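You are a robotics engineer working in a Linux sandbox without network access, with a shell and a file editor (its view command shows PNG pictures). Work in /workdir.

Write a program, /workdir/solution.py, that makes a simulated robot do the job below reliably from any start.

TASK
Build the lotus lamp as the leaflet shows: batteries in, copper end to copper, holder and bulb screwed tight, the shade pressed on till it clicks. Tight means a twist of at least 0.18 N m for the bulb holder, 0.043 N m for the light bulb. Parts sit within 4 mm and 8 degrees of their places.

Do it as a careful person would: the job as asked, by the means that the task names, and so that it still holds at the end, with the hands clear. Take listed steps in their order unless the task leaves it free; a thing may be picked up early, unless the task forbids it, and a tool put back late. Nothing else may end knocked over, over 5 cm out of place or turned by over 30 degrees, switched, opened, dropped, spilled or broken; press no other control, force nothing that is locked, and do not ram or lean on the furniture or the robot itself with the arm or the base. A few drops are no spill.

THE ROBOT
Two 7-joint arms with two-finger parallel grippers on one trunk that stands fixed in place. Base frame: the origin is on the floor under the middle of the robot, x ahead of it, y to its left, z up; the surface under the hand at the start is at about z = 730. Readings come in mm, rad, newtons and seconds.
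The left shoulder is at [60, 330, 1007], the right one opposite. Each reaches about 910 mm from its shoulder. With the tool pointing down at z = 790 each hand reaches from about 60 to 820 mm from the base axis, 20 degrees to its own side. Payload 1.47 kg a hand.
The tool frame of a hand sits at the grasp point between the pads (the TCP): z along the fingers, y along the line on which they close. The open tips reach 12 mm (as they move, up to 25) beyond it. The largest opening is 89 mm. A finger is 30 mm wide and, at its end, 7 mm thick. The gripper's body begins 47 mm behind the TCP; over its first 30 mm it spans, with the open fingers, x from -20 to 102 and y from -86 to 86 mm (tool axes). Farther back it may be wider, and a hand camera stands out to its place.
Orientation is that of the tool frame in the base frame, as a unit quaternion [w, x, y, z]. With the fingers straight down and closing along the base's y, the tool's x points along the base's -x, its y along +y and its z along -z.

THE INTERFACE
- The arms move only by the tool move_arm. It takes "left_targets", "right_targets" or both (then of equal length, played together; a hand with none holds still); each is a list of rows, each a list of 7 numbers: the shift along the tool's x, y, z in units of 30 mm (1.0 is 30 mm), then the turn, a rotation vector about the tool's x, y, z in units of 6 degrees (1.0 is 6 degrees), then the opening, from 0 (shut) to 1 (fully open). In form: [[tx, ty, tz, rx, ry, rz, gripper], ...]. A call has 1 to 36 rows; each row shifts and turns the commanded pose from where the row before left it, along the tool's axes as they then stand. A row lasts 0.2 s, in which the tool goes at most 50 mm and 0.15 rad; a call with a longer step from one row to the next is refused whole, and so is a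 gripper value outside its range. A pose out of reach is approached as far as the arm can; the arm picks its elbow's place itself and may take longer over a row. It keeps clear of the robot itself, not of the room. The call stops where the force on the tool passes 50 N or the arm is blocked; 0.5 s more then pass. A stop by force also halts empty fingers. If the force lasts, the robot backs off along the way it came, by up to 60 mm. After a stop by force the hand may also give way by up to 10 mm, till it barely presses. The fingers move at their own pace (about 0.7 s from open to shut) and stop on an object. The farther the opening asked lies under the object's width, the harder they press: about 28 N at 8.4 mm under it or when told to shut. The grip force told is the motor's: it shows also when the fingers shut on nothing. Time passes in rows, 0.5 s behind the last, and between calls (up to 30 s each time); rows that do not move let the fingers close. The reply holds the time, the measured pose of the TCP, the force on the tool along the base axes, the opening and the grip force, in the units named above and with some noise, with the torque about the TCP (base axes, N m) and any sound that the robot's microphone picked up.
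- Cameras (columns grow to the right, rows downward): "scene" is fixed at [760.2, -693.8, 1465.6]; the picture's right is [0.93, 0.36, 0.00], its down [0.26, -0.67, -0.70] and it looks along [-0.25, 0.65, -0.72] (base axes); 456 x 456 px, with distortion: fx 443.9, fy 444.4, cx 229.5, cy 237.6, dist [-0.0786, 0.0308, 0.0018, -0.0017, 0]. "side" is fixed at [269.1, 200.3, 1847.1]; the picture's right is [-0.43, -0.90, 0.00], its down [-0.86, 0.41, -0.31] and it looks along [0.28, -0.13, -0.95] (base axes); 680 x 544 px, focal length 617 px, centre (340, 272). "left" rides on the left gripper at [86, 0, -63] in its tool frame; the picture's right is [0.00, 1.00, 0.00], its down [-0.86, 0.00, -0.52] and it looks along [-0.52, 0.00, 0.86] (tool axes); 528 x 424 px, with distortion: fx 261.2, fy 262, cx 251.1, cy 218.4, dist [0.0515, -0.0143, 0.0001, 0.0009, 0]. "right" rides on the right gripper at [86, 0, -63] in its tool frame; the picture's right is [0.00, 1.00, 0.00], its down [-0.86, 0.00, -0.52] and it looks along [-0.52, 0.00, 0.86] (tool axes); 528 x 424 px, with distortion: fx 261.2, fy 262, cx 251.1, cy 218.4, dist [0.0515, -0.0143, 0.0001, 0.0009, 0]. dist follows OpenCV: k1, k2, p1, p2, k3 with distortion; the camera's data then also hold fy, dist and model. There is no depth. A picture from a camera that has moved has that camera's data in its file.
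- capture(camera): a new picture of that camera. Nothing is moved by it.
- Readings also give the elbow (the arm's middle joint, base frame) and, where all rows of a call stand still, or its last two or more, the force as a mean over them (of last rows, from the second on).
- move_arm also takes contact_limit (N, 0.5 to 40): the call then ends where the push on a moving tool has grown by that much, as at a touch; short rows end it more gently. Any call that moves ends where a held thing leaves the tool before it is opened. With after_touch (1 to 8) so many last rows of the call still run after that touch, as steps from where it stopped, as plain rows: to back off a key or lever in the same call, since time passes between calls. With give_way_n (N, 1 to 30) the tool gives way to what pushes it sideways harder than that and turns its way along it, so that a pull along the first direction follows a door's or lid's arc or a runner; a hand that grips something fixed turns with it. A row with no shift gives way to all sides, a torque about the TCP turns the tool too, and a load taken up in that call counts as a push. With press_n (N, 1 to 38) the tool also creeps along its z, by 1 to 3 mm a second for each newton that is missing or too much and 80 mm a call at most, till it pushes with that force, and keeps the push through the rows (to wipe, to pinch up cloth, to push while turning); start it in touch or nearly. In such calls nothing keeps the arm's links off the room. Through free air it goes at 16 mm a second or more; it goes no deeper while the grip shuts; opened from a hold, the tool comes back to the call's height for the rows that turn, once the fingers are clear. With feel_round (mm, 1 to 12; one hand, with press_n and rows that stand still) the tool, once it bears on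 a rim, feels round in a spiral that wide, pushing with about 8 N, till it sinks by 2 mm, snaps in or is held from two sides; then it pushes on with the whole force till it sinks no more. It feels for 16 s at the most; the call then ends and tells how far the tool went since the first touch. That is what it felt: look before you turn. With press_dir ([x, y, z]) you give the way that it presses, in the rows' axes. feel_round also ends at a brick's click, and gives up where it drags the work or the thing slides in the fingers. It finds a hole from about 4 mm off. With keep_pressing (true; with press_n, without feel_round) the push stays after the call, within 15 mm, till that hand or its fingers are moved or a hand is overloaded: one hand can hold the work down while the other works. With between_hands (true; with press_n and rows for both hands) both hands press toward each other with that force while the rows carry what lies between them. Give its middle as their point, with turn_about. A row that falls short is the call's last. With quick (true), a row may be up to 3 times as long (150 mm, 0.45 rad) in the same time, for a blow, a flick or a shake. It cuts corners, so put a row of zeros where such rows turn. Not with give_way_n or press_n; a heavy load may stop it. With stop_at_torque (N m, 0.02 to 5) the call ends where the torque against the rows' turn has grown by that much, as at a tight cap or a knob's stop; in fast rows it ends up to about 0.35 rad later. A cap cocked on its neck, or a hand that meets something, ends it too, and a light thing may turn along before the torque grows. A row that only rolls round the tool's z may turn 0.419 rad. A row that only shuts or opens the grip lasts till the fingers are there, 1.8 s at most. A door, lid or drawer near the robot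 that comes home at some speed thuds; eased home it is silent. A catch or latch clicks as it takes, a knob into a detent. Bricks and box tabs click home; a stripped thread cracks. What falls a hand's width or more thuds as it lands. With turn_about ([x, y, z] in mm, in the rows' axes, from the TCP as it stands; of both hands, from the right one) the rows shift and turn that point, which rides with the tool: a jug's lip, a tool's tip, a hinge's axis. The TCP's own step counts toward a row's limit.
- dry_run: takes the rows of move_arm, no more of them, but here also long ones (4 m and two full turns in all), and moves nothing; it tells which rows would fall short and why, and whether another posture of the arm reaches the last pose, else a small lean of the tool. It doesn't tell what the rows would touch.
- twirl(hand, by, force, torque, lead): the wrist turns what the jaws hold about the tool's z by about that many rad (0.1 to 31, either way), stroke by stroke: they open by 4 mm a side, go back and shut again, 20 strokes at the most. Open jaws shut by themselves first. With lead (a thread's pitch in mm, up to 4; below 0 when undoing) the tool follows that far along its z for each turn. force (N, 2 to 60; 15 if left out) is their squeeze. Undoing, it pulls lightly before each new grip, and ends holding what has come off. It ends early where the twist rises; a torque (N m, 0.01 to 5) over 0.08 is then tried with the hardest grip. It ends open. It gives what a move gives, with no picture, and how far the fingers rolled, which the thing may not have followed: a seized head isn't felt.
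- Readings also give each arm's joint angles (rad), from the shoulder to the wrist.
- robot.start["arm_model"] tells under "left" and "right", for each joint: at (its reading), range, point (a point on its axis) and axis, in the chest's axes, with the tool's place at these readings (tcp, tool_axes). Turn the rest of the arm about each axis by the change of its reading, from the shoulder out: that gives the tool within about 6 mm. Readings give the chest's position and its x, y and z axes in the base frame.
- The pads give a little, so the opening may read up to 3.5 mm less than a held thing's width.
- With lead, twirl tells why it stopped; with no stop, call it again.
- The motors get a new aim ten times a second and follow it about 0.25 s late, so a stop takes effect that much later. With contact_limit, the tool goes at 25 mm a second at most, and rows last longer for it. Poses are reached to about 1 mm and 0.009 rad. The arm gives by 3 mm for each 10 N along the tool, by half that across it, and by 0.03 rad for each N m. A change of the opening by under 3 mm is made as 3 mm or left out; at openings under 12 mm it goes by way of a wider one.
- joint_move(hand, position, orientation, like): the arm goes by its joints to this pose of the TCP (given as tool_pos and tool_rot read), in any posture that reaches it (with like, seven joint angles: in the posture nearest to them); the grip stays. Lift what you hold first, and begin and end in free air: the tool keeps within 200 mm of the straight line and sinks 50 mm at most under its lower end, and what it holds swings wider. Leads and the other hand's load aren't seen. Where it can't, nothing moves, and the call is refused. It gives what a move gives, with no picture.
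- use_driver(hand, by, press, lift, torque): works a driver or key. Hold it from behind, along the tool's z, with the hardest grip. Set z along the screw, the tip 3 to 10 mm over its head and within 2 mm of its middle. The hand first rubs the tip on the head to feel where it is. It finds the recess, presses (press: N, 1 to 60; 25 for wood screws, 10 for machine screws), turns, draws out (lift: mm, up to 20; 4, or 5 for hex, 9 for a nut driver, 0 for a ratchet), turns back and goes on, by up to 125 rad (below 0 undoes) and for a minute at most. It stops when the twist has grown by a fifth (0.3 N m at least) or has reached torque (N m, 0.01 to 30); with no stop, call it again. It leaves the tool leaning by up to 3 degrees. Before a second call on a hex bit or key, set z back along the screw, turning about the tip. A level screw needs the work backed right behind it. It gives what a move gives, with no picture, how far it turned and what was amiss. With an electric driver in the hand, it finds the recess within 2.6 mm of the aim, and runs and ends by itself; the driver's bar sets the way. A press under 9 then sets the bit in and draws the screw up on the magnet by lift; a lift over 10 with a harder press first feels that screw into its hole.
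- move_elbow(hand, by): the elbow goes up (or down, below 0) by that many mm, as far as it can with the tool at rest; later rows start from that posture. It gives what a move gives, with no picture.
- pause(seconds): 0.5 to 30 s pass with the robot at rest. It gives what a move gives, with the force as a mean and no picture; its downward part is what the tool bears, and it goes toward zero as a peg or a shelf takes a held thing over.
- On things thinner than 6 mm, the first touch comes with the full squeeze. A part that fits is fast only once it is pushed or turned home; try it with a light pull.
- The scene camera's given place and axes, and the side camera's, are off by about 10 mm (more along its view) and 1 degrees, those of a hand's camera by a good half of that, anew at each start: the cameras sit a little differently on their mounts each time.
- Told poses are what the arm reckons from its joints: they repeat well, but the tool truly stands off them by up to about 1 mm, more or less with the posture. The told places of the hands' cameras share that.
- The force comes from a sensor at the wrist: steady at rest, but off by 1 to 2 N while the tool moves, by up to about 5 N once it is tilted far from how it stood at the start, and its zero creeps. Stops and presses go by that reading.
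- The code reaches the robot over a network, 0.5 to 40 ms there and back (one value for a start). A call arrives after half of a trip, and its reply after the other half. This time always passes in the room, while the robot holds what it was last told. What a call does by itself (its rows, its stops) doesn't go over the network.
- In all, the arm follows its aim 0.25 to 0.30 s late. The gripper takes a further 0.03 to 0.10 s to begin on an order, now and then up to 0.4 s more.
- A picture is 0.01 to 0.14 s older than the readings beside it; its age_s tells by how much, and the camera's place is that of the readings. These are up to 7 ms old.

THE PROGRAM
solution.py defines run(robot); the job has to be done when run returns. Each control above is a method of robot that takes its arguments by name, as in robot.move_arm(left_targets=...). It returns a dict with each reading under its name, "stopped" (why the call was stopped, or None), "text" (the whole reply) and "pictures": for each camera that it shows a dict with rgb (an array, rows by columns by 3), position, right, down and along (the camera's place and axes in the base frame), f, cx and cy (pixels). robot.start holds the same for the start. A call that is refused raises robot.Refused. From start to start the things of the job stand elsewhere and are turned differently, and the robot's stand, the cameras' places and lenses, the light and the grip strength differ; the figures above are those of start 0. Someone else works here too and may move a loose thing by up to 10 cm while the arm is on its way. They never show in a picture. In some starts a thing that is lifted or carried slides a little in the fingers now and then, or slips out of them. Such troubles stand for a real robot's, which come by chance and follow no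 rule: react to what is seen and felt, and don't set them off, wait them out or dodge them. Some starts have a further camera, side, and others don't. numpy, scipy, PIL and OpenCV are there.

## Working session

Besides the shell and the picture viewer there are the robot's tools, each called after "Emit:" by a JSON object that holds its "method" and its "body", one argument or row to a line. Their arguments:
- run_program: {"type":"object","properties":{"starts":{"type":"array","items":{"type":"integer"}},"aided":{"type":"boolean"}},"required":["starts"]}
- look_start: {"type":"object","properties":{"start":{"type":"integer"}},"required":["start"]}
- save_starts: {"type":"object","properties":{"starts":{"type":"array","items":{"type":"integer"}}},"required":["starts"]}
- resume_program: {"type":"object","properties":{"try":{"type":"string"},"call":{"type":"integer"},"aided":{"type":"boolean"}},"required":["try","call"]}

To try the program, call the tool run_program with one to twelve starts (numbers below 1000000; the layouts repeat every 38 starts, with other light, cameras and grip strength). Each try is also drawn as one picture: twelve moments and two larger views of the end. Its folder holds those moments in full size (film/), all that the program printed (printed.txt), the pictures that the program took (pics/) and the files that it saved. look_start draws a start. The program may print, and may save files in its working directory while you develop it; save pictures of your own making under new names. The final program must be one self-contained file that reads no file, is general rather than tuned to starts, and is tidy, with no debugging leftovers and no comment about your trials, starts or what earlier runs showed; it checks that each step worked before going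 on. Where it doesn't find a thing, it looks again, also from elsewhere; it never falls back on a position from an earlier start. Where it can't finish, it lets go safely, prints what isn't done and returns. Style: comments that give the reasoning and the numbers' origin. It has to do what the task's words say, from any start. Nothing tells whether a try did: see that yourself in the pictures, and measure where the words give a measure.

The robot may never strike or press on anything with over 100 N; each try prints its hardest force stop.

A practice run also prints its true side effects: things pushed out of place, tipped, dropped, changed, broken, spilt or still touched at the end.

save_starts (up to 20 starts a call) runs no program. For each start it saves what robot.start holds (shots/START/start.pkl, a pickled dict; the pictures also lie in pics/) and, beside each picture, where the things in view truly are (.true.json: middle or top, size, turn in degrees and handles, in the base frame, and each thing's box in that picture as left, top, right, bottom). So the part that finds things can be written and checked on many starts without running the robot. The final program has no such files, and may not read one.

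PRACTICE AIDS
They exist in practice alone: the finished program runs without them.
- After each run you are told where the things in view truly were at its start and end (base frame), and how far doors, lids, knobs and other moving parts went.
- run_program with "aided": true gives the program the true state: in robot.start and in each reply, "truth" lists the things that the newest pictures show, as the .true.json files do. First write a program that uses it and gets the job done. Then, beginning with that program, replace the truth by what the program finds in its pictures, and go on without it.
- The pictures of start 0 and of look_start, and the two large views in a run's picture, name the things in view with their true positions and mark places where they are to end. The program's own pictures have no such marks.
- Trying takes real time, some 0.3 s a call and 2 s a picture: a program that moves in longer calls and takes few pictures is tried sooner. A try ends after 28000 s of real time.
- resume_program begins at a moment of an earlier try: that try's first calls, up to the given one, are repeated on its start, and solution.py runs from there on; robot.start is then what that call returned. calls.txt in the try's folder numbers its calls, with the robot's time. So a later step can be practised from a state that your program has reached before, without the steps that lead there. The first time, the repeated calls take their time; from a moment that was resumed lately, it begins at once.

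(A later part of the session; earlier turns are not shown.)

```bash
cd /workdir && cat src/i_bench.py
```

```text
# ---------------------------------------------------------------- looking, fetching and putting down

# Big and strongly coloured parts are sought first, so that their ground is ruled out for the plain ones.
SUPPLY = {COVER: 1, LARGE: 1, MEDIUM: 1, LEAF: 2, CALYX: 1, SHADE: 1, BATTERY: 2, HOLDER: 1, CROWN: 1,
          SLEEVE: 3, SMALL: 1, BULB: 1, SPACER: 2, STAND: 1}

# Where a hand's camera goes to see its half of the table: x, distance from the middle, yaw and lean.
# The wide spread of yaws is what tells how the camera sits on the hand.
LOOKOUTS = [(540, 430, -45, 15), (540, 240, 30, 15), (600, 200, -10, 52), (530, 30, 45, 25),
            (720, 40, 10, 38), (720, 240, -25, 31), (680, 260, 0, 0), (700, 450, 25, 31)]


class Bench:
    """What is known of the table, and the two arms at it: one works, the other watches the lamp."""

    def __init__(self, robot):
        self.arms = [Arm(robot, "left"), Arm(robot, "right")]
        self.lamp = self.leaflet = self.map = None
        self.loose, self.refuted = [], []
        self.missed = []                                # failed tries at the next part: its place, the tool's axes
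        self.worker, self.skew = None, np.zeros(3)      # skew: how far the watcher sees the lamp off the worker's view
        self.held = None                                # the arm and its part, with the part's frame in the tool's
        self.origin = None                              # that part as it lay
        self.placed = None                              # a part let go but not yet checked, with its seat on the lamp
        self.doubted = False                            # that part has not been seen there at the first look

    def other(self, arm):
        return self.arms[1 - self.arms.index(arm)]

    def holds(self, arm):
        return self.held is not None and self.held[0] is arm

    def nearest(self, point):
        return min(self.arms, key=lambda arm: arm.distance(point))

    def ground(self, points):
        on_foot = np.linalg.norm(points[..., :2] - self.lamp.frame[:2, 3], axis=-1) < FOOT.radius + 1
        return np.where(on_foot, self.lamp.frame[2, 3] + FOOT.height, self.map.ground(points))

    def room(self, arm, without=None, lamp=None):
        # The leaflet's marks don't reach to its edges, so they are spread by 45 mm in its plane.
        leaflet = [self.leaflet + [0.5 * z, y, z] for y in (-45, 0, 45) for z in (-45, 0, 45)]
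        clouds = [thing.cloud for thing in self.loose if thing is not without]
        clouds += [self.other(arm).cloud(), self.lamp.cloud if lamp is None else lamp]
        return Room(self.ground, clouds + leaflet)

    def survey(self):
        """Looks over the whole table from above the lamp's height and finds the lamp and the loose parts."""
        self.worker, views, marks = None, [], []
        for arm in self.arms:
            arm.rest()
        for arm in self.arms:
            taken = []
            for x, y, yaw, lean in LOOKOUTS:
                eye = np.array([x, 85 + y * arm.sign, 0.0])
                rot = tool(arm.heading(eye) + yaw * arm.sign, lean)
                arm.move(pose([*(eye - rot @ CAMERA)[:2], TABLE + 325], rot), gap=FULL_GAP)
                taken.append(arm.look())
            arm.rest()
            if self.leaflet is None:
                arm.mount, seen = calibrate(taken)
                marks.append(seen)
                say("  mount", arm.mount)  # DBG
            for view in taken:
                view.correct(arm.mount)
            views += taken
        if self.leaflet is None:
            self.leaflet = leaflet_marks(np.vstack(marks))
        lamp = self.lamp or self.find_lamp(views)
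        lamp.locate(sorted(views, key=lambda view: np.linalg.norm(view.eye - lamp.frame[:3, 3]))[:4])
        self.lamp = lamp
        for view in views:
            view.hide(lamp.cloud[lamp.body[:, 2] > 40])
        self.map = Map(views, self.leaflet)
        self.map.free &= ~self.map.footprint(lamp.cloud[lamp.body[:, 2] < 40], 2)
        used = [part.kind for part in lamp.parts + [self.placed] if part]
        self.loose = [thing for kind, count in SUPPLY.items() if count > used.count(kind)
                      for thing in self.map.find(kind, count - used.count(kind), self.refuted)]
        for thing in self.loose: say("  ", thing.kind.name, thing.centre, thing.frame[:3, 2], thing.why)  # DBG

    def find_lamp(self, views):
        for foot in Map(views, self.leaflet).find(FOOT, 1):
            lamp = Lamp(pose([*foot.centre[:2], TABLE]))
            lamp.frame = lamp.search(sorted(views, key=lambda view: np.linalg.norm(view.eye - foot.centre))[:4])[1]
            return lamp
        raise Trouble("the lamp's foot is not to be seen")

    def travel(self, arm, goal, gap=None, then=()):
        """Takes the hand to the goal by a clear way, after which it can also reach the poses in then."""
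        boxes, bare, lamp = gripper_boxes(max(arm.gap, gap or 0)), gripper_boxes(gap or arm.gap), self.lamp.cloud
        if self.holds(arm):
            cloud = self.held[1].cloud
            boxes = np.concatenate([boxes, [[cloud.min(0), cloud.max(0)]]])

        def spares_lamp(route):     # as in a grasp, the hand's generous boxes may graze it by 3 mm
            clear = all(box_distance(hand, bare, lamp) > -3.5 for hand in arm.path(route, 15))  # DBG
            if not clear: say("      refused", [each[:3, 3].round() for each in route])  # DBG
            return all(box_distance(hand, bare, lamp) > -3.5 for hand in arm.path(route, 15))

        for attempt in range(3):
            routes = self.room(arm).routes(arm, goal, boxes, self.holds(arm))
            for route in itertools.islice(filter(spares_lamp, routes), 4):
                if arm.can_reach(*route, *then):
                    return arm.move(*route, gap=gap)
            say("    NO ROUTE", arm.side, goal[:3, 3], arm.joints)  # DBG
            # The elbow may have wandered into a corner of its range, or the other arm may be in the way.
            if attempt == 0:
                arm.rest()
            elif not self.holds(self.other(arm)):
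                self.other(arm).rest(28)
        raise Trouble(f"the {arm.side} hand cannot get there")

    def make_way(self, arm, point):
        """Takes the other arm away if it is low or near the point, unless it has to watch the lamp there."""
        other = self.other(arm)
        if np.linalg.norm((other.pose - self.post(other))[:3, 3]) < 25 and self.lamp.count(BATTERY) == 2 \
                and (point[1] - self.lamp.frame[1, 3]) * other.sign < 20:
            return
        if other.pose[2, 3] < TABLE + 320 or np.linalg.norm(other.pose[:2, 3] - point[:2]) < 290:
            other.rest(28 * (other.distance(point) < 450))

    def look_at(self, arm, point, distance, along=UP):
        self.make_way(arm, point)
        if arm.wound_up:
            say("    wound up", arm.side, arm.joints.round())  # DBG
            arm.rest()
        # The lamp must not hide the point, unless it is a point of the lamp.
        beside = np.linalg.norm(point[:2] - self.lamp.frame[:2, 3]) > FOOT.radius
        screen = self.lamp.cloud[beside & (self.lamp.body[:, 2] > 45)]
        hands = self.room(arm).viewpoints(arm, point, distance, screen, along)
        if hands is None:
            raise Trouble(f"the {arm.side} hand finds no place to look from")
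        views = []
        for hand in sorted(hands, key=lambda hand: np.linalg.norm(hand[:3, 3] - arm.pose[:3, 3])):
            self.travel(arm, hand, FULL_GAP)
            views.append(arm.look())
        return views

    def measure_lamp(self, arm):
        """Finds the lamp with this arm's own camera, whose errors its later moves share."""
        views = self.look_at(arm, carry(self.lamp.frame, UP * 0.65 * self.lamp.top), 190 + 0.35 * self.lamp.top)
        if self.lamp.locate(views) > 25:
            return self.measure_lamp(arm)
        return views

    def post(self, arm):
        """Where an arm stands to watch the lamp: clear of the other hand, with the foot and the top in its picture."""
        return pose(self.lamp.frame[:3, 3] + [0, 215 * arm.sign, 330], tool(90 * arm.sign, -20))

    def take_over(self, arm):
        """Makes this arm the one that works at the lamp, and the other its watcher."""
        if self.worker is not arm:
            self.worker, self.skew = None, np.zeros(3)
            self.to_post(self.other(arm))
            self.measure_lamp(arm)
            self.worker = arm
            if self.align_watcher() > 8:
                raise Trouble("the two cameras disagree on where the lamp stands")

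    def align_watcher(self):
        """Takes what the watcher now sees of the lamp for its known place; tells by how much that differed."""
        seen = self.lamp.match(self.lamp.frame, [self.watch()], 5.0, (30, 30, 2, 0.03, 0.03, 5))[1]
        change = (seen - self.lamp.frame)[:3, 3]
        self.skew = self.skew + change
        say("    skew", self.skew)  # DBG
        return np.linalg.norm(change)

    def to_post(self, arm):
        if np.linalg.norm((arm.pose - self.post(arm))[:3, 3]) > 25:
            self.travel(arm, self.post(arm), FULL_GAP)

    def watch(self):
        """The watcher's picture, without what the working hand covers."""
        self.to_post(self.other(self.worker))
        view = self.other(self.worker).look()
        view.eye = view.eye - self.skew
        view.hide_hand(self.worker.pose, self.worker.gap)
        return view

    def inspect(self, arm, thing):
        """Corrects the thing's frame from two close pictures, and two more if it is tipped and shows badly."""
        kind, distance = thing.kind, 165 + thing.kind.radius / 2
        views = self.look_at(arm, thing.centre, distance)
        frame, score = best_fit(kind, thing.frame, views, 0.78)
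        if 0.3 < score < 0.72 and abs(frame[2, 2]) < 0.95:
            say("    weak", round(score, 2), frame[:3, 2])  # DBG
            views += self.look_at(arm, thing.centre, distance, frame[:3, 2])
            frame, score = best_fit(kind, frame, views, 0.78)
        say("    inspect", round(score, 2), carry(frame, kind.shape.middle), frame[:3, 2], carry(frame, kind.shape.middle) - thing.centre)  # DBG
        draw(kind.shape, frame, views, "inspect " + kind.name)  # DBG
        if score < 0.5:
            self.refuted.append(thing.centre)
            raise Trouble(f"the {kind.name} is not where it was seen")
        thing.frame = frame

    def misses(self, thing):
        return [rot for place, rot in self.missed if np.linalg.norm(place - thing.centre) < 25]

    def plan_grasp(self, arm, thing, suits, fall=0):
        """The best grasp that suits what is to be done with the part, as (cost, hand, width), or None."""
        for grasp in itertools.islice(self.room(arm, thing).grasps(arm, thing, fall, self.misses(thing)), 80):
            if suits(arm, inverse(grasp[1]) @ upright_in(grasp[1], thing)):
                return grasp
        return None

    def fetch(self, kind, suits, fall=0):
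        """Takes up a part of the kind, in a way for which suits(arm, the part's frame in the tool's) holds."""
        things, stand = [thing for thing in self.loose if thing.kind is kind], self.lamp.frame[:3, 3]
        if not things:
            raise Trouble(f"no {kind.name} is to be seen")
        # Of like parts the one nearest to the lamp goes first, before leaves and petals spread toward it.
        thing = min(things, key=lambda thing: (len(self.misses(thing)), np.linalg.norm(thing.centre - stand)))
        watched = kind is not BATTERY
        arm = self.nearest(thing.centre if watched else stand)
        self.missed.append((thing.centre, np.eye(3)))       # it counts as missed till it is in the fingers
        if watched:
            self.take_over(arm)
        self.inspect(arm, thing)
        grasp = self.plan_grasp(arm, thing, suits, fall)
        if grasp is None or grasp[0] > 30:
            self.to_post(arm)       # out of the other hand's way
            second = self.plan_grasp(self.other(arm), thing, suits, fall)
            say("    other arm", grasp and grasp[0], second and second[0])  # DBG
            if second and (grasp is None or second[0] + 12 < grasp[0]):
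                arm = self.other(arm)
                if watched:
                    self.take_over(arm)
                self.inspect(arm, thing)
                grasp = self.plan_grasp(arm, thing, suits, fall)
        if grasp is None:
            raise Trouble(f"there is no way to grip the {kind.name}")
        say("    cost", round(grasp[0], 1))  # DBG
        self.grip(arm, thing, *grasp[1:])
        self.loose.remove(thing)
        arm.move(arm.drawn_in(shifted(arm.command, UP * 25)), step=15)
        arm.move(arm.drawn_in(shifted(arm.command, UP * 45)))
        return arm

    def grip(self, arm, thing, hand, width):
        kind = thing.kind
        thing.frame = upright_in(hand, thing)
        grip = inverse(thing.frame) @ hand  # DBG
        say("    grasp", arm.side, hand[:3, 3], hand[:3, 2], round(arm.roll(hand)), "in part", grip[:3, 3], grip[:3, 2])  # DBG
        self.missed.append((thing.centre, hand[:3, :3]))
        self.travel(arm, hand @ pose([0, 0, -45]), width + 9, [hand])
        # Someone may have moved it meanwhile, so it is looked at once more from right above.
        last = arm.look()
        # That picture also shares the arm's error at the grasp. It tells little along its line of sight.
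        before, axes = thing.centre, turn(swing(UP, unit(last.eye - thing.centre)))
        thing.frame = fit(kind.shape, thing.frame, [last], 3.0, (2, 2, 0.3, 0.7, 0.7, 0.7), axes)
        score = agreement(kind.shape, thing.frame, [last])
        say("    last look", round(score, 2), thing.centre - before)  # DBG
        draw(kind.shape, thing.frame, [last], "last")  # DBG
        if score < 0.3:
            raise Trouble(f"the {kind.name} has moved")
        hand = shifted(hand, thing.centre - before)
        arm.move(hand @ pose([0, 0, -20]))
        if arm.touch(hand, 4):
            say("    touched", round((inverse(arm.pose) @ hand)[2, 3], 1))  # DBG
            # Between petals the fingers go deeper once they have been narrowed.
            arm.fingers(width + 3.5)
            arm.touch(hand, 4, 1.5)
            say("    then", round((inverse(arm.pose) @ hand)[2, 3], 1), arm.force)  # DBG
            if (inverse(arm.pose) @ hand)[2, 3] > 5:
                raise Trouble(f"the fingers met something beside the {kind.name}")
        arm.fingers(0)
        say("    gap", arm.gap, arm.squeeze, arm.force)  # DBG
        if not -4 < arm.gap - width < 3:
            raise Trouble(f"the fingers did not close on the {kind.name}")
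        # The pads centre the part and turn its axis along them.
        frame = inverse(arm.pose) @ thing.frame
        axis, middle = frame[:3, 2], carry(frame, UP * np.mean(kind.grips[0][1:]))
        frame = pose(middle * [1, 0, 1], turn(swing(axis, unit(axis * [1, 0, 1])))) @ shifted(frame, -middle)
        self.held, self.origin = (arm, Thing(kind, frame)), thing

    def check_grip(self, views, least=0.0):
        """Measures how the part sits in the fingers, since it may have slid; a slide under least mm is ignored."""
        arm, part = self.held
        guess, closing = arm.pose @ part.frame, arm.pose[:3, 1]
        across = unit(np.cross(closing, guess[:3, 2]))
        axes = np.c_[across, closing, np.cross(across, closing)]
        pivot, frame, score = carry(guess, UP * np.mean(part.kind.grips[0][1:])), guess, -1.0
        # Between the pads it can only slide, and turn about the line on which they close.
        for by in (0, 9, -9, 18, -18, 30, -30):
            start = pose(pivot, turn(closing * by)) @ shifted(guess, -pivot)
            found = fit(part.kind.shape, start, views, 4.0, (3, 0.5, 3, 1.5, 8, 8), axes)
            agreed = agreement(part.kind.shape, found, views)
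            if agreed > score + 0.07:
                frame, score = found, agreed
            if score > 0.6:
                break
        say("    in hand", round(score, 2), (carry(frame, part.kind.shape.middle) - carry(guess, part.kind.shape.middle)) @ axes, turn_vector(frame[:3, :3] @ guess[:3, :3].T) @ axes, arm.gap)  # DBG
        draw(part.kind.shape, frame, views, "in hand")  # DBG
        if arm.gap < 5 or score < 0.25:
            raise Trouble(f"the {part.kind.name} is not in the fingers as it was taken")
        if np.linalg.norm(Thing(part.kind, frame).cloud - self.carried().cloud, axis=1).max() > least:
            say("    ACCEPTED")  # DBG
            part.frame = inverse(arm.pose) @ frame

    def carried(self):
        arm, part = self.held
        return Thing(part.kind, arm.pose @ part.frame)

    def let_go(self, arm, room=8):
        arm.fingers(min(arm.gap + room, FULL_GAP))
        self.held = None

    def rise(self, arm):
        """Lifts the hand clear; near the lamp straight up, till the fingers and their load are above it."""
        lowest = min(arm.pose[2, 3] - 25, self.carried().cloud[:, 2].min() if self.held else np.inf)
        near = np.linalg.norm((arm.pose - self.lamp.frame)[:2, 3]) < 110
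        lift = (self.lamp.frame[2, 3] + self.lamp.top + 12 if near else TABLE + 70) - lowest
        if lift > 0:
            goal = shifted(arm.command, UP * lift)
            arm.move(goal if near and arm.stretch(goal) < 640 else arm.drawn_in(goal), step=25)

    def put_back(self):
        """Sets the part in the fingers down where it came from."""
        arm, part = self.held
        arm.fingers(0)
        if arm.gap > 5:
            self.rise(arm)
            hand = self.origin.frame @ inverse(part.frame)
            self.travel(arm, arm.drawn_in(shifted(hand, UP * 70)), then=[hand])
            arm.move(shifted(hand, UP * 15))
            arm.touch(shifted(hand, -UP), 4)
        self.let_go(arm)

    def clear_hands(self):
        """Brings both hands to rest, empty, from wherever a step has left them."""
        if self.held:
            try:
                self.put_back()
            except Trouble as trouble:
                print(f"Setting a part down: {trouble}.")
                arm = self.held[0]
                arm.touch(shifted(arm.command, UP * (TABLE - self.carried().cloud[:, 2].min())), 4)
                self.let_go(arm)
        for arm in sorted(self.arms, key=lambda arm: -arm.pose[2, 3]):
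            if arm.squeeze > 5:
                self.let_go(arm)
            if self.lamp:
                self.rise(arm)
            arm.rest()
```

```bash
cd /workdir && cat src/j_job.py
```

```text
# ---------------------------------------------------------------- the steps of the job

class Job(Bench):
    def steps(self):
        """The leaflet's steps in their order, each as its name, a method and that method's arguments."""
        steps = [("the first battery", self.insert_battery, 1), ("the second battery", self.insert_battery, -1)]
        for kind, seat, yaw in STACK:
            steps.append((f"the {kind.name} at {seat} mm", self.put_on, kind, seat, yaw))
            # The torques asked lie 40 % over those that count as tight; the pitches were measured.
            if kind is HOLDER:
                steps.append(("tightening the bulb holder", self.tighten, kind, seat, 1.25, 0.25))
            if kind is BULB:
                steps.append(("tightening the light bulb", self.tighten, kind, seat, 2.8, 0.06))
        return steps + [("pressing the shade home", self.press_shade)]

    # ---- the lamp's place

    def best_stand(self):
        """A place for the lamp on the bare table that both hands reach from above, and a turn for the batteries."""
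        grid, here = self.map.grid, self.lamp.frame[:3, 3]
        parts = self.map.distances(self.map.footprint(np.vstack([thing.cloud for thing in self.loose] + [grid[0, :1]])))
        boards = self.map.distances(self.map.boards)
        # Each part needs a hand that reaches both it and the lamp. A hand that only watches stands 100 mm nearer.
        reach = np.max([arm.distance(grid) for arm in self.arms], axis=0) - 100
        for thing in (thing for thing in self.loose if thing.kind is not STAND):
            able = [self.nearest(thing.centre)] + [arm for arm in self.arms if arm.distance(thing.centre) < 600]
            reach = np.maximum(reach, np.min([arm.distance(grid) for arm in able], axis=0))
        # Straight down and above the stem, a hand reaches 660 mm; beside the lamp it needs 170 mm to work.
        cost = 0.4 * np.maximum(reach - 560, 0) + 5 * np.maximum(reach - 645, 0) + 0.3 * np.maximum(170 - parts, 0)
        cost += 0.5 * np.maximum(430 - grid[..., 0], 0)
        for thing in self.loose:        # the more often a part has been missed, the more the lamp gives way to it
            tries = len(self.misses(thing))
            cost += tries ** 2 * np.maximum(155 + 15 * tries - np.linalg.norm(grid - thing.centre, axis=2), 0)
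        for space, least in ((parts, 72), (boards, 64), (self.map.distances(~self.map.table), 85)):
            cost += 20 * np.maximum(least - space, 0)
        flat = self.lamp.frame[2, 3] < TABLE + 1
        spot = here
        if not flat or cost[self.map.cells(here)] > cost.min() + (40 if self.lamp.count(BATTERY) else 15):
            # It is carried just above the boards. Its way must not lead nearer to a part than it stands, nor
            # farther than 25 mm over a board, which has brackets for the batteries.
            passable = np.all([space > min(least, space[self.map.cells(here)] - 3)
                               for space, least in ((parts, 64), (boards, 35))], axis=0)
            spots = grid.reshape(-1, 3)[np.argsort(cost, axis=None)[:6000]]
            spot = next((s for s in spots if passable[self.map.cells(np.linspace(here, s, 40))].all()), here)
            spot = spot if not flat or np.linalg.norm((spot - here)[:2]) > 12 else here
        yaw = bearing(self.lamp.frame[:3, 0])
        if self.lamp.count(BATTERY) < 2:
            # With the cradles across the nearer arm's line, that hand can lean along them from either end.
            off = wrap(self.nearest(spot).heading(spot) + 90 - yaw, 180)
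            yaw += off if abs(off) > 20 or spot is not here else 0
        return pose([*spot[:2], TABLE], turn(UP * yaw))

    def stand_lamp(self):
        """Moves the lamp to its best place, if it is not there, by its stem or else by the bulb holder."""
        goal = self.best_stand()
        say("  stand", self.lamp.frame[:3, 3], round(bearing(self.lamp.frame[:3, 0])), "->", goal[:3, 3], round(bearing(goal[:3, 0])))  # DBG
        if np.allclose(goal, self.lamp.frame, atol=[0.05, 0.05, 0.05, 1], rtol=0):
            return
        arm = self.nearest(self.lamp.frame[:3, 3])
        self.measure_lamp(arm)
        goal = self.best_stand()
        handle = next((part for part in self.lamp.parts if part.kind is HOLDER), self.lamp.parts[1])
        rest = np.vstack([part.cloud for part in self.lamp.parts if part is not handle])
        room = self.room(arm, lamp=carry(self.lamp.frame, rest))
        for _, hand, width in room.grasps(arm, Thing(handle.kind, self.lamp.frame @ handle.frame)):
            end = goal @ inverse(self.lamp.frame) @ hand
            if abs(hand[:3, 1] @ self.lamp.frame[:3, 2]) < 0.02 and arm.strain(end) < 5:
                break
        else:
            return print("There is no way to grip the lamp, so it stays where it is.")
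        say("    grasp", arm.side, hand[:3, 3], hand[:3, 2], round(arm.roll(hand)), round(arm.roll(end)))  # DBG
        self.travel(arm, arm.drawn_in(shifted(hand, UP * 45)), width + 20, [hand, end])
        if self.lamp.locate([arm.look()], 5) > 5:
            raise Trouble("the lamp has been moved")
        if arm.touch(hand, 4):
            raise Trouble("the fingers met something above the lamp")
        arm.fingers(0)
        say("    gap", arm.gap)  # DBG
        if abs(arm.gap - width) > 4:
            raise Trouble("the fingers did not close on the lamp")
        try:
            # The arm sags 4 mm under the lamp's 12 N, which leaves 4 mm above the boards.
            arm.move(shifted(hand, UP * 14), step=5, free=False)
            say("    lifted", arm.force, arm.pose[:3, 3])  # DBG
            arm.move(shifted(end, UP * 14), step=8, free=False)
        finally:
            arm.touch(shifted(arm.command, UP * (end[2, 3] - arm.command[2, 3])), 16, 2)
            self.lamp.frame = arm.command @ inverse(end) @ goal
            self.lamp.frame = pose([*self.lamp.frame[:2, 3], TABLE], turn(UP * bearing(self.lamp.frame[:3, 0])))
            self.let_go(arm, 20)
            self.rise(arm)

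    # ---- batteries

    def cradle_poses(self, arm, part, seat, margin):
        """Hand poses that lay a battery, sitting so in the tool, in its seat: (tipped, level), or None.

        The hand is rolled about the battery, as little as it takes to keep the margin from the stem.
        """
        room, boxes, axis = self.room(arm), gripper_boxes(14), seat[:3, 2]
        stem, across = carry(self.lamp.frame, STEM.cloud), np.cross(axis, UP)
        flat_end = carry(seat, -25 * UP)
        tip = pose(flat_end, turn(9 * across)) @ pose(-flat_end)
        hands = [seat @ pose(rot=turn(UP * spin)) @ inverse(part) for spin in range(0, 360, 3)]
        hands = [hand for hand in hands if hand[2, 2] < 0 and abs(hand[2, 1]) < 0.4]
        for hand in sorted(hands, key=lambda hand: abs(hand[2, 1])):
            both = [shifted(tip @ hand, UP * 8), shifted(hand, UP * 3)]
            behind = shifted(hand, UP * 25 - 40 * unit(hand[:3, 2] * [1, 1, 0]))
            easy = arm.strain(hand) < 15 and arm.stretch(behind) < 636
            if easy and all(box_distance(each, boxes, stem) > margin and room.headroom(each, boxes) > 0
                            and room.clearance(arm, each, boxes[6:]) > margin + 1 for each in both):
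                return tip @ hand, hand
        return None

    def insert_battery(self, side):
        arm = self.nearest(self.lamp.frame[:3, 3])
        if self.placed is None:
            copper = self.lamp.copper_end(side, self.measure_lamp(arm))
            seat = pose([0, side * CRADLE, 21], turn([0, 90 * copper, 0]))
            arm = self.fetch(BATTERY, lambda arm, part: self.cradle_poses(arm, part, self.lamp.frame @ seat, 4.5))
            self.make_way(arm, self.lamp.frame[:3, 3])
            if not any(self.lay_battery(arm, seat) for _ in range(4)):
                raise Trouble("the battery does not go into its cradle")
            # A finger that bears on the foot would jam as it opens. The arm's give takes up 2.5 mm of the lift.
            arm.move(shifted(arm.command, UP * 3.5), free=False)
            self.let_go(arm, 4.5)
            self.placed = Thing(BATTERY, seat)
            self.back_from_cradle(arm)
        seat = self.placed.frame
        views = self.look_at(arm, carry(self.lamp.frame, seat[:3, 3]), 240)
        self.lamp.locate(views)
        frame, score = best_fit(BATTERY, self.lamp.frame @ seat, views, 0.6)
        off, self.placed = inverse(self.lamp.frame @ seat) @ frame, None
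        say("    SEAT battery", round(score, 2), off[:3, 3], off[:3, 2])  # DBG
        draw(BATTERY.shape, frame, views, "seat")  # DBG
        if score < 0.4:
            raise Trouble("the battery is not in its cradle")
        if np.linalg.norm(off[:3, 3]) > 3.5 or off[2, 2] < np.cos(np.radians(6)):
            self.loose.append(Thing(BATTERY, frame))
            raise Askew("the battery does not lie right in its cradle")
        self.lamp.add(BATTERY, seat)

    @staticmethod
    def back_from_cradle(arm):
        """Draws the hand out past the stem; only then may it swerve toward the shoulder."""
        back = -unit(arm.command[:3, 2] * [1, 1, 0])
        arm.move(shifted(arm.command, UP * 18), shifted(arm.command, UP * 22 + back * 28),
                 arm.drawn_in(shifted(arm.command, UP * 45 + back * 95)), step=15)

    def lay_battery(self, arm, seat):
        """The plates leave only 1.6 mm of play, so the flat end goes in first and feels its way to its plate."""
        part = self.held[1]

        def poses():
            for margin in (4, 3, 2):
                found = self.cradle_poses(arm, part.frame, self.lamp.frame @ seat, margin)
                if found:
                    return found
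            raise Trouble("the hand cannot reach the cradle with the battery")

        # The hand comes from behind, where the camera sees the foot past the fingers: first from above the stem.
        for behind, above in ((95, 235), (40, 25)):
            hand = poses()[1]
            back = -unit(hand[:3, 2] * [1, 1, 0])
            if above > 100:
                self.travel(arm, arm.drawn_in(shifted(hand, back * behind + UP * above)))
            else:
                self.travel(arm, arm.drawn_in(shifted(hand, back * 100 + UP * 50)), then=[hand])
                arm.move(shifted(hand, back * behind + UP * above), step=30)
            view = arm.look()
            self.check_grip([view])
            view.hide(self.carried().cloud)
            moved = self.lamp.locate([view])
            draw(self.lamp, self.lamp.frame, [view], "foot")  # DBG
            if moved > 15:
                return False
        tipped, hand = poses()
        plate = -(self.lamp.frame @ seat)[:3, 2]
        arm.move(shifted(tipped, UP * 20 - plate * 4), step=15)
        arm.touch(shifted(tipped, UP * 8 - plate * 4), 5, 2)
        if arm.stopped: say("    stopped above the cradle", arm.pose[:3, 3] - tipped[:3, 3])  # DBG
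        arm.touch(shifted(arm.command, plate * 6.5), 4, 0.8)
        along = plate * ((arm.pose - tipped)[:3, 3] @ plate - 0.7)
        say("    slid", bool(arm.stopped), (arm.pose - tipped)[:3, 3] @ plate, arm.force)  # DBG
        arm.move(shifted(hand, along + UP * 8), step=2, free=False)
        arm.touch(shifted(hand, along - UP), 6, 1.5)
        high = (arm.pose - hand)[2, 3]
        say("    lowered", round(high, 1), arm.force, "roll", round(np.degrees(np.arcsin(hand[2, 1]))))  # DBG
        if high > 4.5:
            self.back_from_cradle(arm)
        return high <= 4.5

    # ---- the parts on the stem

    @staticmethod
    def rim(kind):
        """The height at which a part's underside meets what it goes onto: the holder's neck or the stem's top."""
        return 249 if kind in (BULB, SHADE) else STEM_TOP

    @staticmethod
    def release(kind):
        """How far the fingers open to let a part go. Round the crown, the inner petals leave little room."""
        return 4.5 if kind is CROWN else 8

    def placing(self, arm, kind, part, seat, yaw, reserve):
        """The part's frame on the lamp, in that of its equal turns which is best for the hand, or None.

        With reserve, room is left for a part that comes to sit a little otherwise in the fingers than planned.
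        """
        boxes = np.concatenate([gripper_boxes(kind.grips[0][0] + more) for more in (0, 4)])
        watcher, room = hand_cloud(self.post(self.other(arm))), self.room(arm)
        options = []
        for spin in np.arange(0, 360, kind.period or 10):
            target = pose(UP * seat, turn(UP * (yaw + spin - 90)))
            hand = self.lamp.frame @ target @ inverse(part)
            high = shifted(hand, UP * (self.lamp.top + 15 - seat))
            # With the camera's side toward the watcher, the watcher sees the part between the fingers.
            cost = arm.strain(high) + abs(wrap(split(hand[:3, :3])[1] + 90 * arm.sign)) / 15
            options.append((cost + 2 * (40 - box_distance(high, boxes, watcher)), hand, target))
        for cost, hand, target in sorted(options, key=lambda option: option[0])[:6]:
            entered = shifted(hand, UP * max(0, self.rim(kind) - 7 - seat - 6 * (kind is SHADE)))
            if (cost < (55 if reserve else 120) and box_distance(entered, boxes, self.lamp.cloud) > reserve - 0.5
                    and room.wrist_room(arm, entered) > 15 + 15 * reserve):
                return target
        return None

    def put_on(self, kind, seat, yaw):
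        if self.placed is None:
            self.bring(kind, seat, yaw)
        self.check_seat(kind, self.placed.frame)

    def bring(self, kind, seat, yaw):
        """Fetches a part and lets it go on the lamp."""
        # An upright hand meets the stem's top with the part at 170. What slides on from there may turn as it lands.
        fall = max(0, 170 - seat) / (2 if kind.period else 4)
        arm = self.fetch(kind, lambda arm, part: self.placing(arm, kind, part, seat, yaw, True) is not None, fall)
        part = self.held[1]
        for each in self.arms:
            each.heard = ""
        # How it was taken is known better than pictures tell it, so at first only a clear slide counts.
        for least in (4.5, 4.5, 0, 0, 0):
            target = self.placing(arm, kind, part.frame, seat, yaw, False)
            if target is None:
                raise Trouble(f"the hand cannot reach the lamp with the {kind.name}")
            # It rises to the lamp's height well beside it, in case the lamp has been moved.
            hover = shifted(self.lamp.frame @ target @ inverse(part.frame), UP * (self.lamp.top + 15 - seat))
            onward = [hover, shifted(hover, -UP * 35)]
            besides = [arm.drawn_in(shifted(hover, 130 * level(way * arm.sign))) for way in (68, 110, 150, 190)]
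            beside = max(besides, key=lambda hand: min(20, box_distance(hand, gripper_boxes(arm.gap), self.lamp.cloud)))
            self.travel(arm, beside, then=onward)
            self.to_post(self.other(arm))
            self.travel(arm, hover, then=onward[1:])
            views = [self.watch(), arm.look()]
            if self.find_lamp_past(views[0]) < 15:
                self.check_grip(views, least)
                if self.thread(arm, target):
                    break
        else:
            raise Trouble(f"the {kind.name} does not go onto the lamp")
        self.let_go(arm, self.release(kind))
        self.placed, self.doubted = Thing(kind, target), False
        self.rise(arm)

    def find_lamp_past(self, view, least=1.5):
        """Follows the lamp in the watcher's picture, past the carried part; tells how far it has moved."""
        clear = view.clear.copy()
        if self.held:
            view.hide(self.carried().cloud)
        moved = self.lamp.locate([view], least)
        draw(self.lamp, self.lamp.frame, [view], "watch")  # DBG
        view.clear = clear
        return moved

    def thread(self, arm, target):
        """Lowers the carried part onto the lamp as far as the hand can follow; true if it is on."""
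        part, seat = self.held[1], target[2, 3]
        hand, rim = self.lamp.frame @ target @ inverse(part.frame), self.rim(part.kind)

        def height():
            return self.carried().frame[2, 3] - self.lamp.frame[2, 3]

        boxes = np.concatenate([gripper_boxes(arm.gap + more) for more in (0, self.release(part.kind))])
        room, lowest = self.room(arm), rim - 7
        while lowest > seat - 1:
            deeper = shifted(hand, UP * (lowest - 2 - seat))
            if min(box_distance(deeper, boxes, room.points), room.headroom(deeper, boxes) - 5,
                   room.wrist_room(arm, deeper) - 20) <= 0:
                break
            lowest -= 2
        arm.move(shifted(hand, UP * (np.flatnonzero(self.lamp.girth).max() + 5 - seat)), step=15)
        free, home = arm.force, seat + PROUD.get(part.kind, 0) + 2.5
        for goal in (max(lowest, rim - 12), lowest, lowest):
            if height() < goal + 1.5:
                continue
            stopped = arm.touch(shifted(arm.command, UP * (goal - height())), 7, 5)
            say("    going to", goal, stopped, round(height(), 1), arm.force - free)  # DBG
            # A part may catch on the top or where the thread ends, at 210. Lower down, feeling would drag the lamp.
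            if stopped and height() > max(home, 195):
                before = arm.pose  # DBG
                arm.press(8, feel_round=3.5)
                say("    FELT", round(height(), 1), (arm.pose - before)[:3, 3], arm.stopped[25:80], arm.force - free)  # DBG
            if height() > rim - 3.5 or (stopped and height() < home):
                break
            # Hand and lamp together give about 0.3 mm for each newton sideways; that much is taken off.
            arm.command = shifted(arm.command, 0.3 * (arm.force - free) * [1, 1, 0])
        # Only if the lamp still stands under the part has the way down been the stem's.
        self.find_lamp_past(self.watch(), 3)
        beside = np.linalg.norm((self.carried().frame - self.lamp.frame)[:2, 3])
        say("    down to", round(height(), 1), "beside", (self.carried().frame - self.lamp.frame)[:2, 3])  # DBG
        # A part that has stuck on the thread is cocked and would stay there.
        if height() < min(rim - 3.5, max(home + 6, lowest + 3, 200)) and beside < 6:
            return True
        self.rise(arm)
        return False

    def measure_part(self, kind, target):
        """How a part on the lamp stands, in the lamp's frame, and its agreement with both hands' pictures."""
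        self.take_over(self.worker or self.nearest(self.lamp.frame[:3, 3]))
        views = [self.watch(), self.worker.look()]
        score, frame = 0.0, self.lamp.frame @ target
        # It may have turned as it fell, or have stopped short.
        guesses = [frame @ pose(rot=turn(UP * by)) for by in np.arange(0, kind.period or 1, 12)]
        guesses += [shifted(frame, UP * by) for by in np.arange(8, STEM_TOP - target[2, 3], 8)]
        for guess in guesses:
            guess = fit(kind.shape, guess, views, 5.0, (1, 1, 4, 2, 2, 10))
            agreed = agreement(kind.shape, guess, views)
            if agreed > score + 0.08:
                score, frame = agreed, guess
            if score > (0.6 if kind.period else 0.45):
                break
        if score < 0.45:        # or it may hang on the stem's top, cocked
            top = shifted(guesses[0], UP * (self.rim(kind) - 5 - target[2, 3]))
            guess, agreed = best_fit(kind, top, views, 0.6)
            if agreed > 0.5 and np.linalg.norm((guess - top)[:3, 3]) < 15:
                score, frame = agreed, guess
        draw(kind.shape, frame, views, "seat")  # DBG
        frame = inverse(self.lamp.frame) @ frame
        say("    SEAT", kind.name, round(score, 2), (frame - target)[:3, 3], turn_vector(frame[:3, :3] @ target[:3, :3].T))  # DBG
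        return frame, score

    def check_seat(self, kind, target):
        """Accepts the part within half of the 4 mm and 8 degrees allowed; else it is set right."""
        loose = PROUD.get(kind, 0)
        for tries_left in (3, 2, 1, 0):
            frame, score = self.measure_part(kind, shifted(target, UP * loose))
            if score < 0.35:
                # The lamp may have been moved, so the part counts as lost only if a fresh look does not show it.
                self.placed, self.doubted = None if self.doubted else self.placed, True
                raise Trouble(f"the {kind.name} is not to be seen on the lamp")
            high = frame[2, 3] - target[2, 3] - loose
            turned_by = wrap(bearing(frame[:3, 0]) - bearing(target[:3, 0]), kind.period) if kind.period else 0
            if high < 2.5 + loose / 2 and abs(turned_by) < (4 if tries_left else 7):
                self.placed = None
                self.lamp.add(kind, target @ pose(rot=turn(UP * turned_by)))
                # Each new part shifts the watcher's fit a little. A large shift means that the lamp has moved.
                self.worker = self.worker if self.align_watcher() < 5 else None
                return
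            if tries_left:
                self.set_right(Thing(kind, self.lamp.frame @ frame), high, turned_by)
        raise Trouble(f"the {kind.name} does not sit as it should")

    def set_right(self, thing, high, turned_by):
        """Takes a part where it sits on the stem, rights it if it is cocked, turns it back and lowers it."""
        arm, hub = self.worker, np.r_[self.lamp.frame[:2, 3], thing.centre[2]]
        tilt = swing(thing.frame[:3, 2], self.lamp.frame[:3, 2])
        change = pose(hub - UP * high, turn(-UP * turned_by) @ turn(tilt * (np.linalg.norm(tilt) > 4))) @ pose(-hub)
        grasp = self.plan_grasp(arm, thing, lambda arm, part: arm.strain(change @ thing.frame @ inverse(part)) < 20)
        if grasp is None:
            self.take_over(self.other(arm))
            raise Askew(f"the {arm.side} hand cannot grip the {thing.kind.name} on the lamp")
        self.grip(arm, thing, *grasp[1:])
        end = change @ arm.command
        arm.move(shifted(end, UP * (high + 1)), step=3, free=False)
        arm.touch(end, 7)
        self.let_go(arm)
        self.rise(arm)

    def over_lamp(self, height, gap):
        """Brings the working hand, pointing down, above the lamp; returns its pose at that height of the TCP."""
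        self.take_over(self.worker or self.nearest(self.lamp.frame[:3, 3]))
        arm = self.worker
        for _ in range(3):
            hand = pose(carry(self.lamp.frame, UP * height), tool(arm.heading(self.lamp.frame[:3, 3])))
            above = shifted(hand, UP * (self.lamp.top + 45 - height))
            self.to_post(self.other(arm))
            self.travel(arm, above, gap, [hand])
            if self.find_lamp_past(self.watch()) < 2:
                return hand
        raise Trouble("the lamp does not stand still")

    def tighten(self, kind, seat, pitch, torque):
        width, low, _ = kind.grips[0]
        hand = self.over_lamp(seat + PROUD[kind] + low + fingertip(width), width + 12)
        arm = self.worker
        if arm.touch(hand, 4):
            raise Trouble(f"the fingers met the {kind.name}")
        # Three calls turn it twice as far as its thread is long.
        tight = any(arm.twirl(by=4.5 * PROUD[kind] / pitch, force=15, torque=torque, lead=pitch) for _ in range(3))
        self.rise(arm)
        frame = self.measure_part(kind, pose(UP * seat))[0]
        if not tight or frame[2, 3] > seat + 2.5:
            raise Trouble(f"the {kind.name} is not screwed home")

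    def press_shade(self):
        """Pushes on the shade's tip, which the nearly shut fingers straddle, till it clicks in."""
        def clicked():
            return any(sound in arm.heard for arm in self.arms for sound in ("snap", "click"))

        if clicked():
            return
        hand = self.over_lamp(STACK[-1][1] + SHADE.height + 12, 12)
        arm = self.worker
        arm.touch(hand, 4)
        # The stretched arm gives 0.3 to 0.6 mm for each newton, so steps of 2 mm reach 44 N, under the stop at 50.
        start, free = arm.command, arm.force[2]
        for depth in range(2, 32, 2):
            arm.run([shifted(start, -UP * depth)] * 2)
            say("    press", arm.pose[2, 3], arm.force, arm.heard)  # DBG
            if clicked() or arm.stopped or arm.force[2] - free > 42:
                break
        if arm.stopped:
            arm.lose_track()
        # The fingers open only once the push is off.
        arm.run([start] * 3)
        arm.lose_track()
        arm.fingers(50)
        self.rise(arm)
        self.measure_part(SHADE, pose(UP * STACK[-1][1]))  # DBG
        if not clicked():
            raise Trouble("the shade has not clicked")


def run(robot):
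    job = Job(robot)
    failing = (Trouble, robot.Refused, ValueError, IndexError, cv2.error)      # the last three from senseless pictures
    steps, fresh, failures = job.steps(), False, 0
    steps, fresh = resume(job, steps)  # DBG
    while steps and failures < 10:
        name, step, *arguments = steps[0]
        say("==", name, "at", clock())  # DBG
        try:
            if not fresh:
                job.clear_hands()
                job.survey()
                # A part that is not yet checked, screwed or pressed home must not be shaken or lifted by.
                if job.placed is None and step in (job.insert_battery, job.put_on):
                    job.stand_lamp()
                fresh = True
            snap(job, name, len(steps))  # DBG
            step(*arguments)
            steps, failures, job.missed = steps[1:], 0, []
        except failing as trouble:
            print(f"At {name}: {trouble}.")
            say("!! TROUBLE", trouble, where())  # DBG
            snap(job, "TROUBLE " + str(trouble))  # DBG
            if enough(): return  # DBG
            fresh, failures = isinstance(trouble, Askew), failures + 1
    try:
        job.clear_hands()
    except failing as trouble:
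        print(f"At the end: {trouble}.")
    print("Not done: " + ", ".join(step[0] for step in steps) + "." if steps else "The lamp is built.")
```

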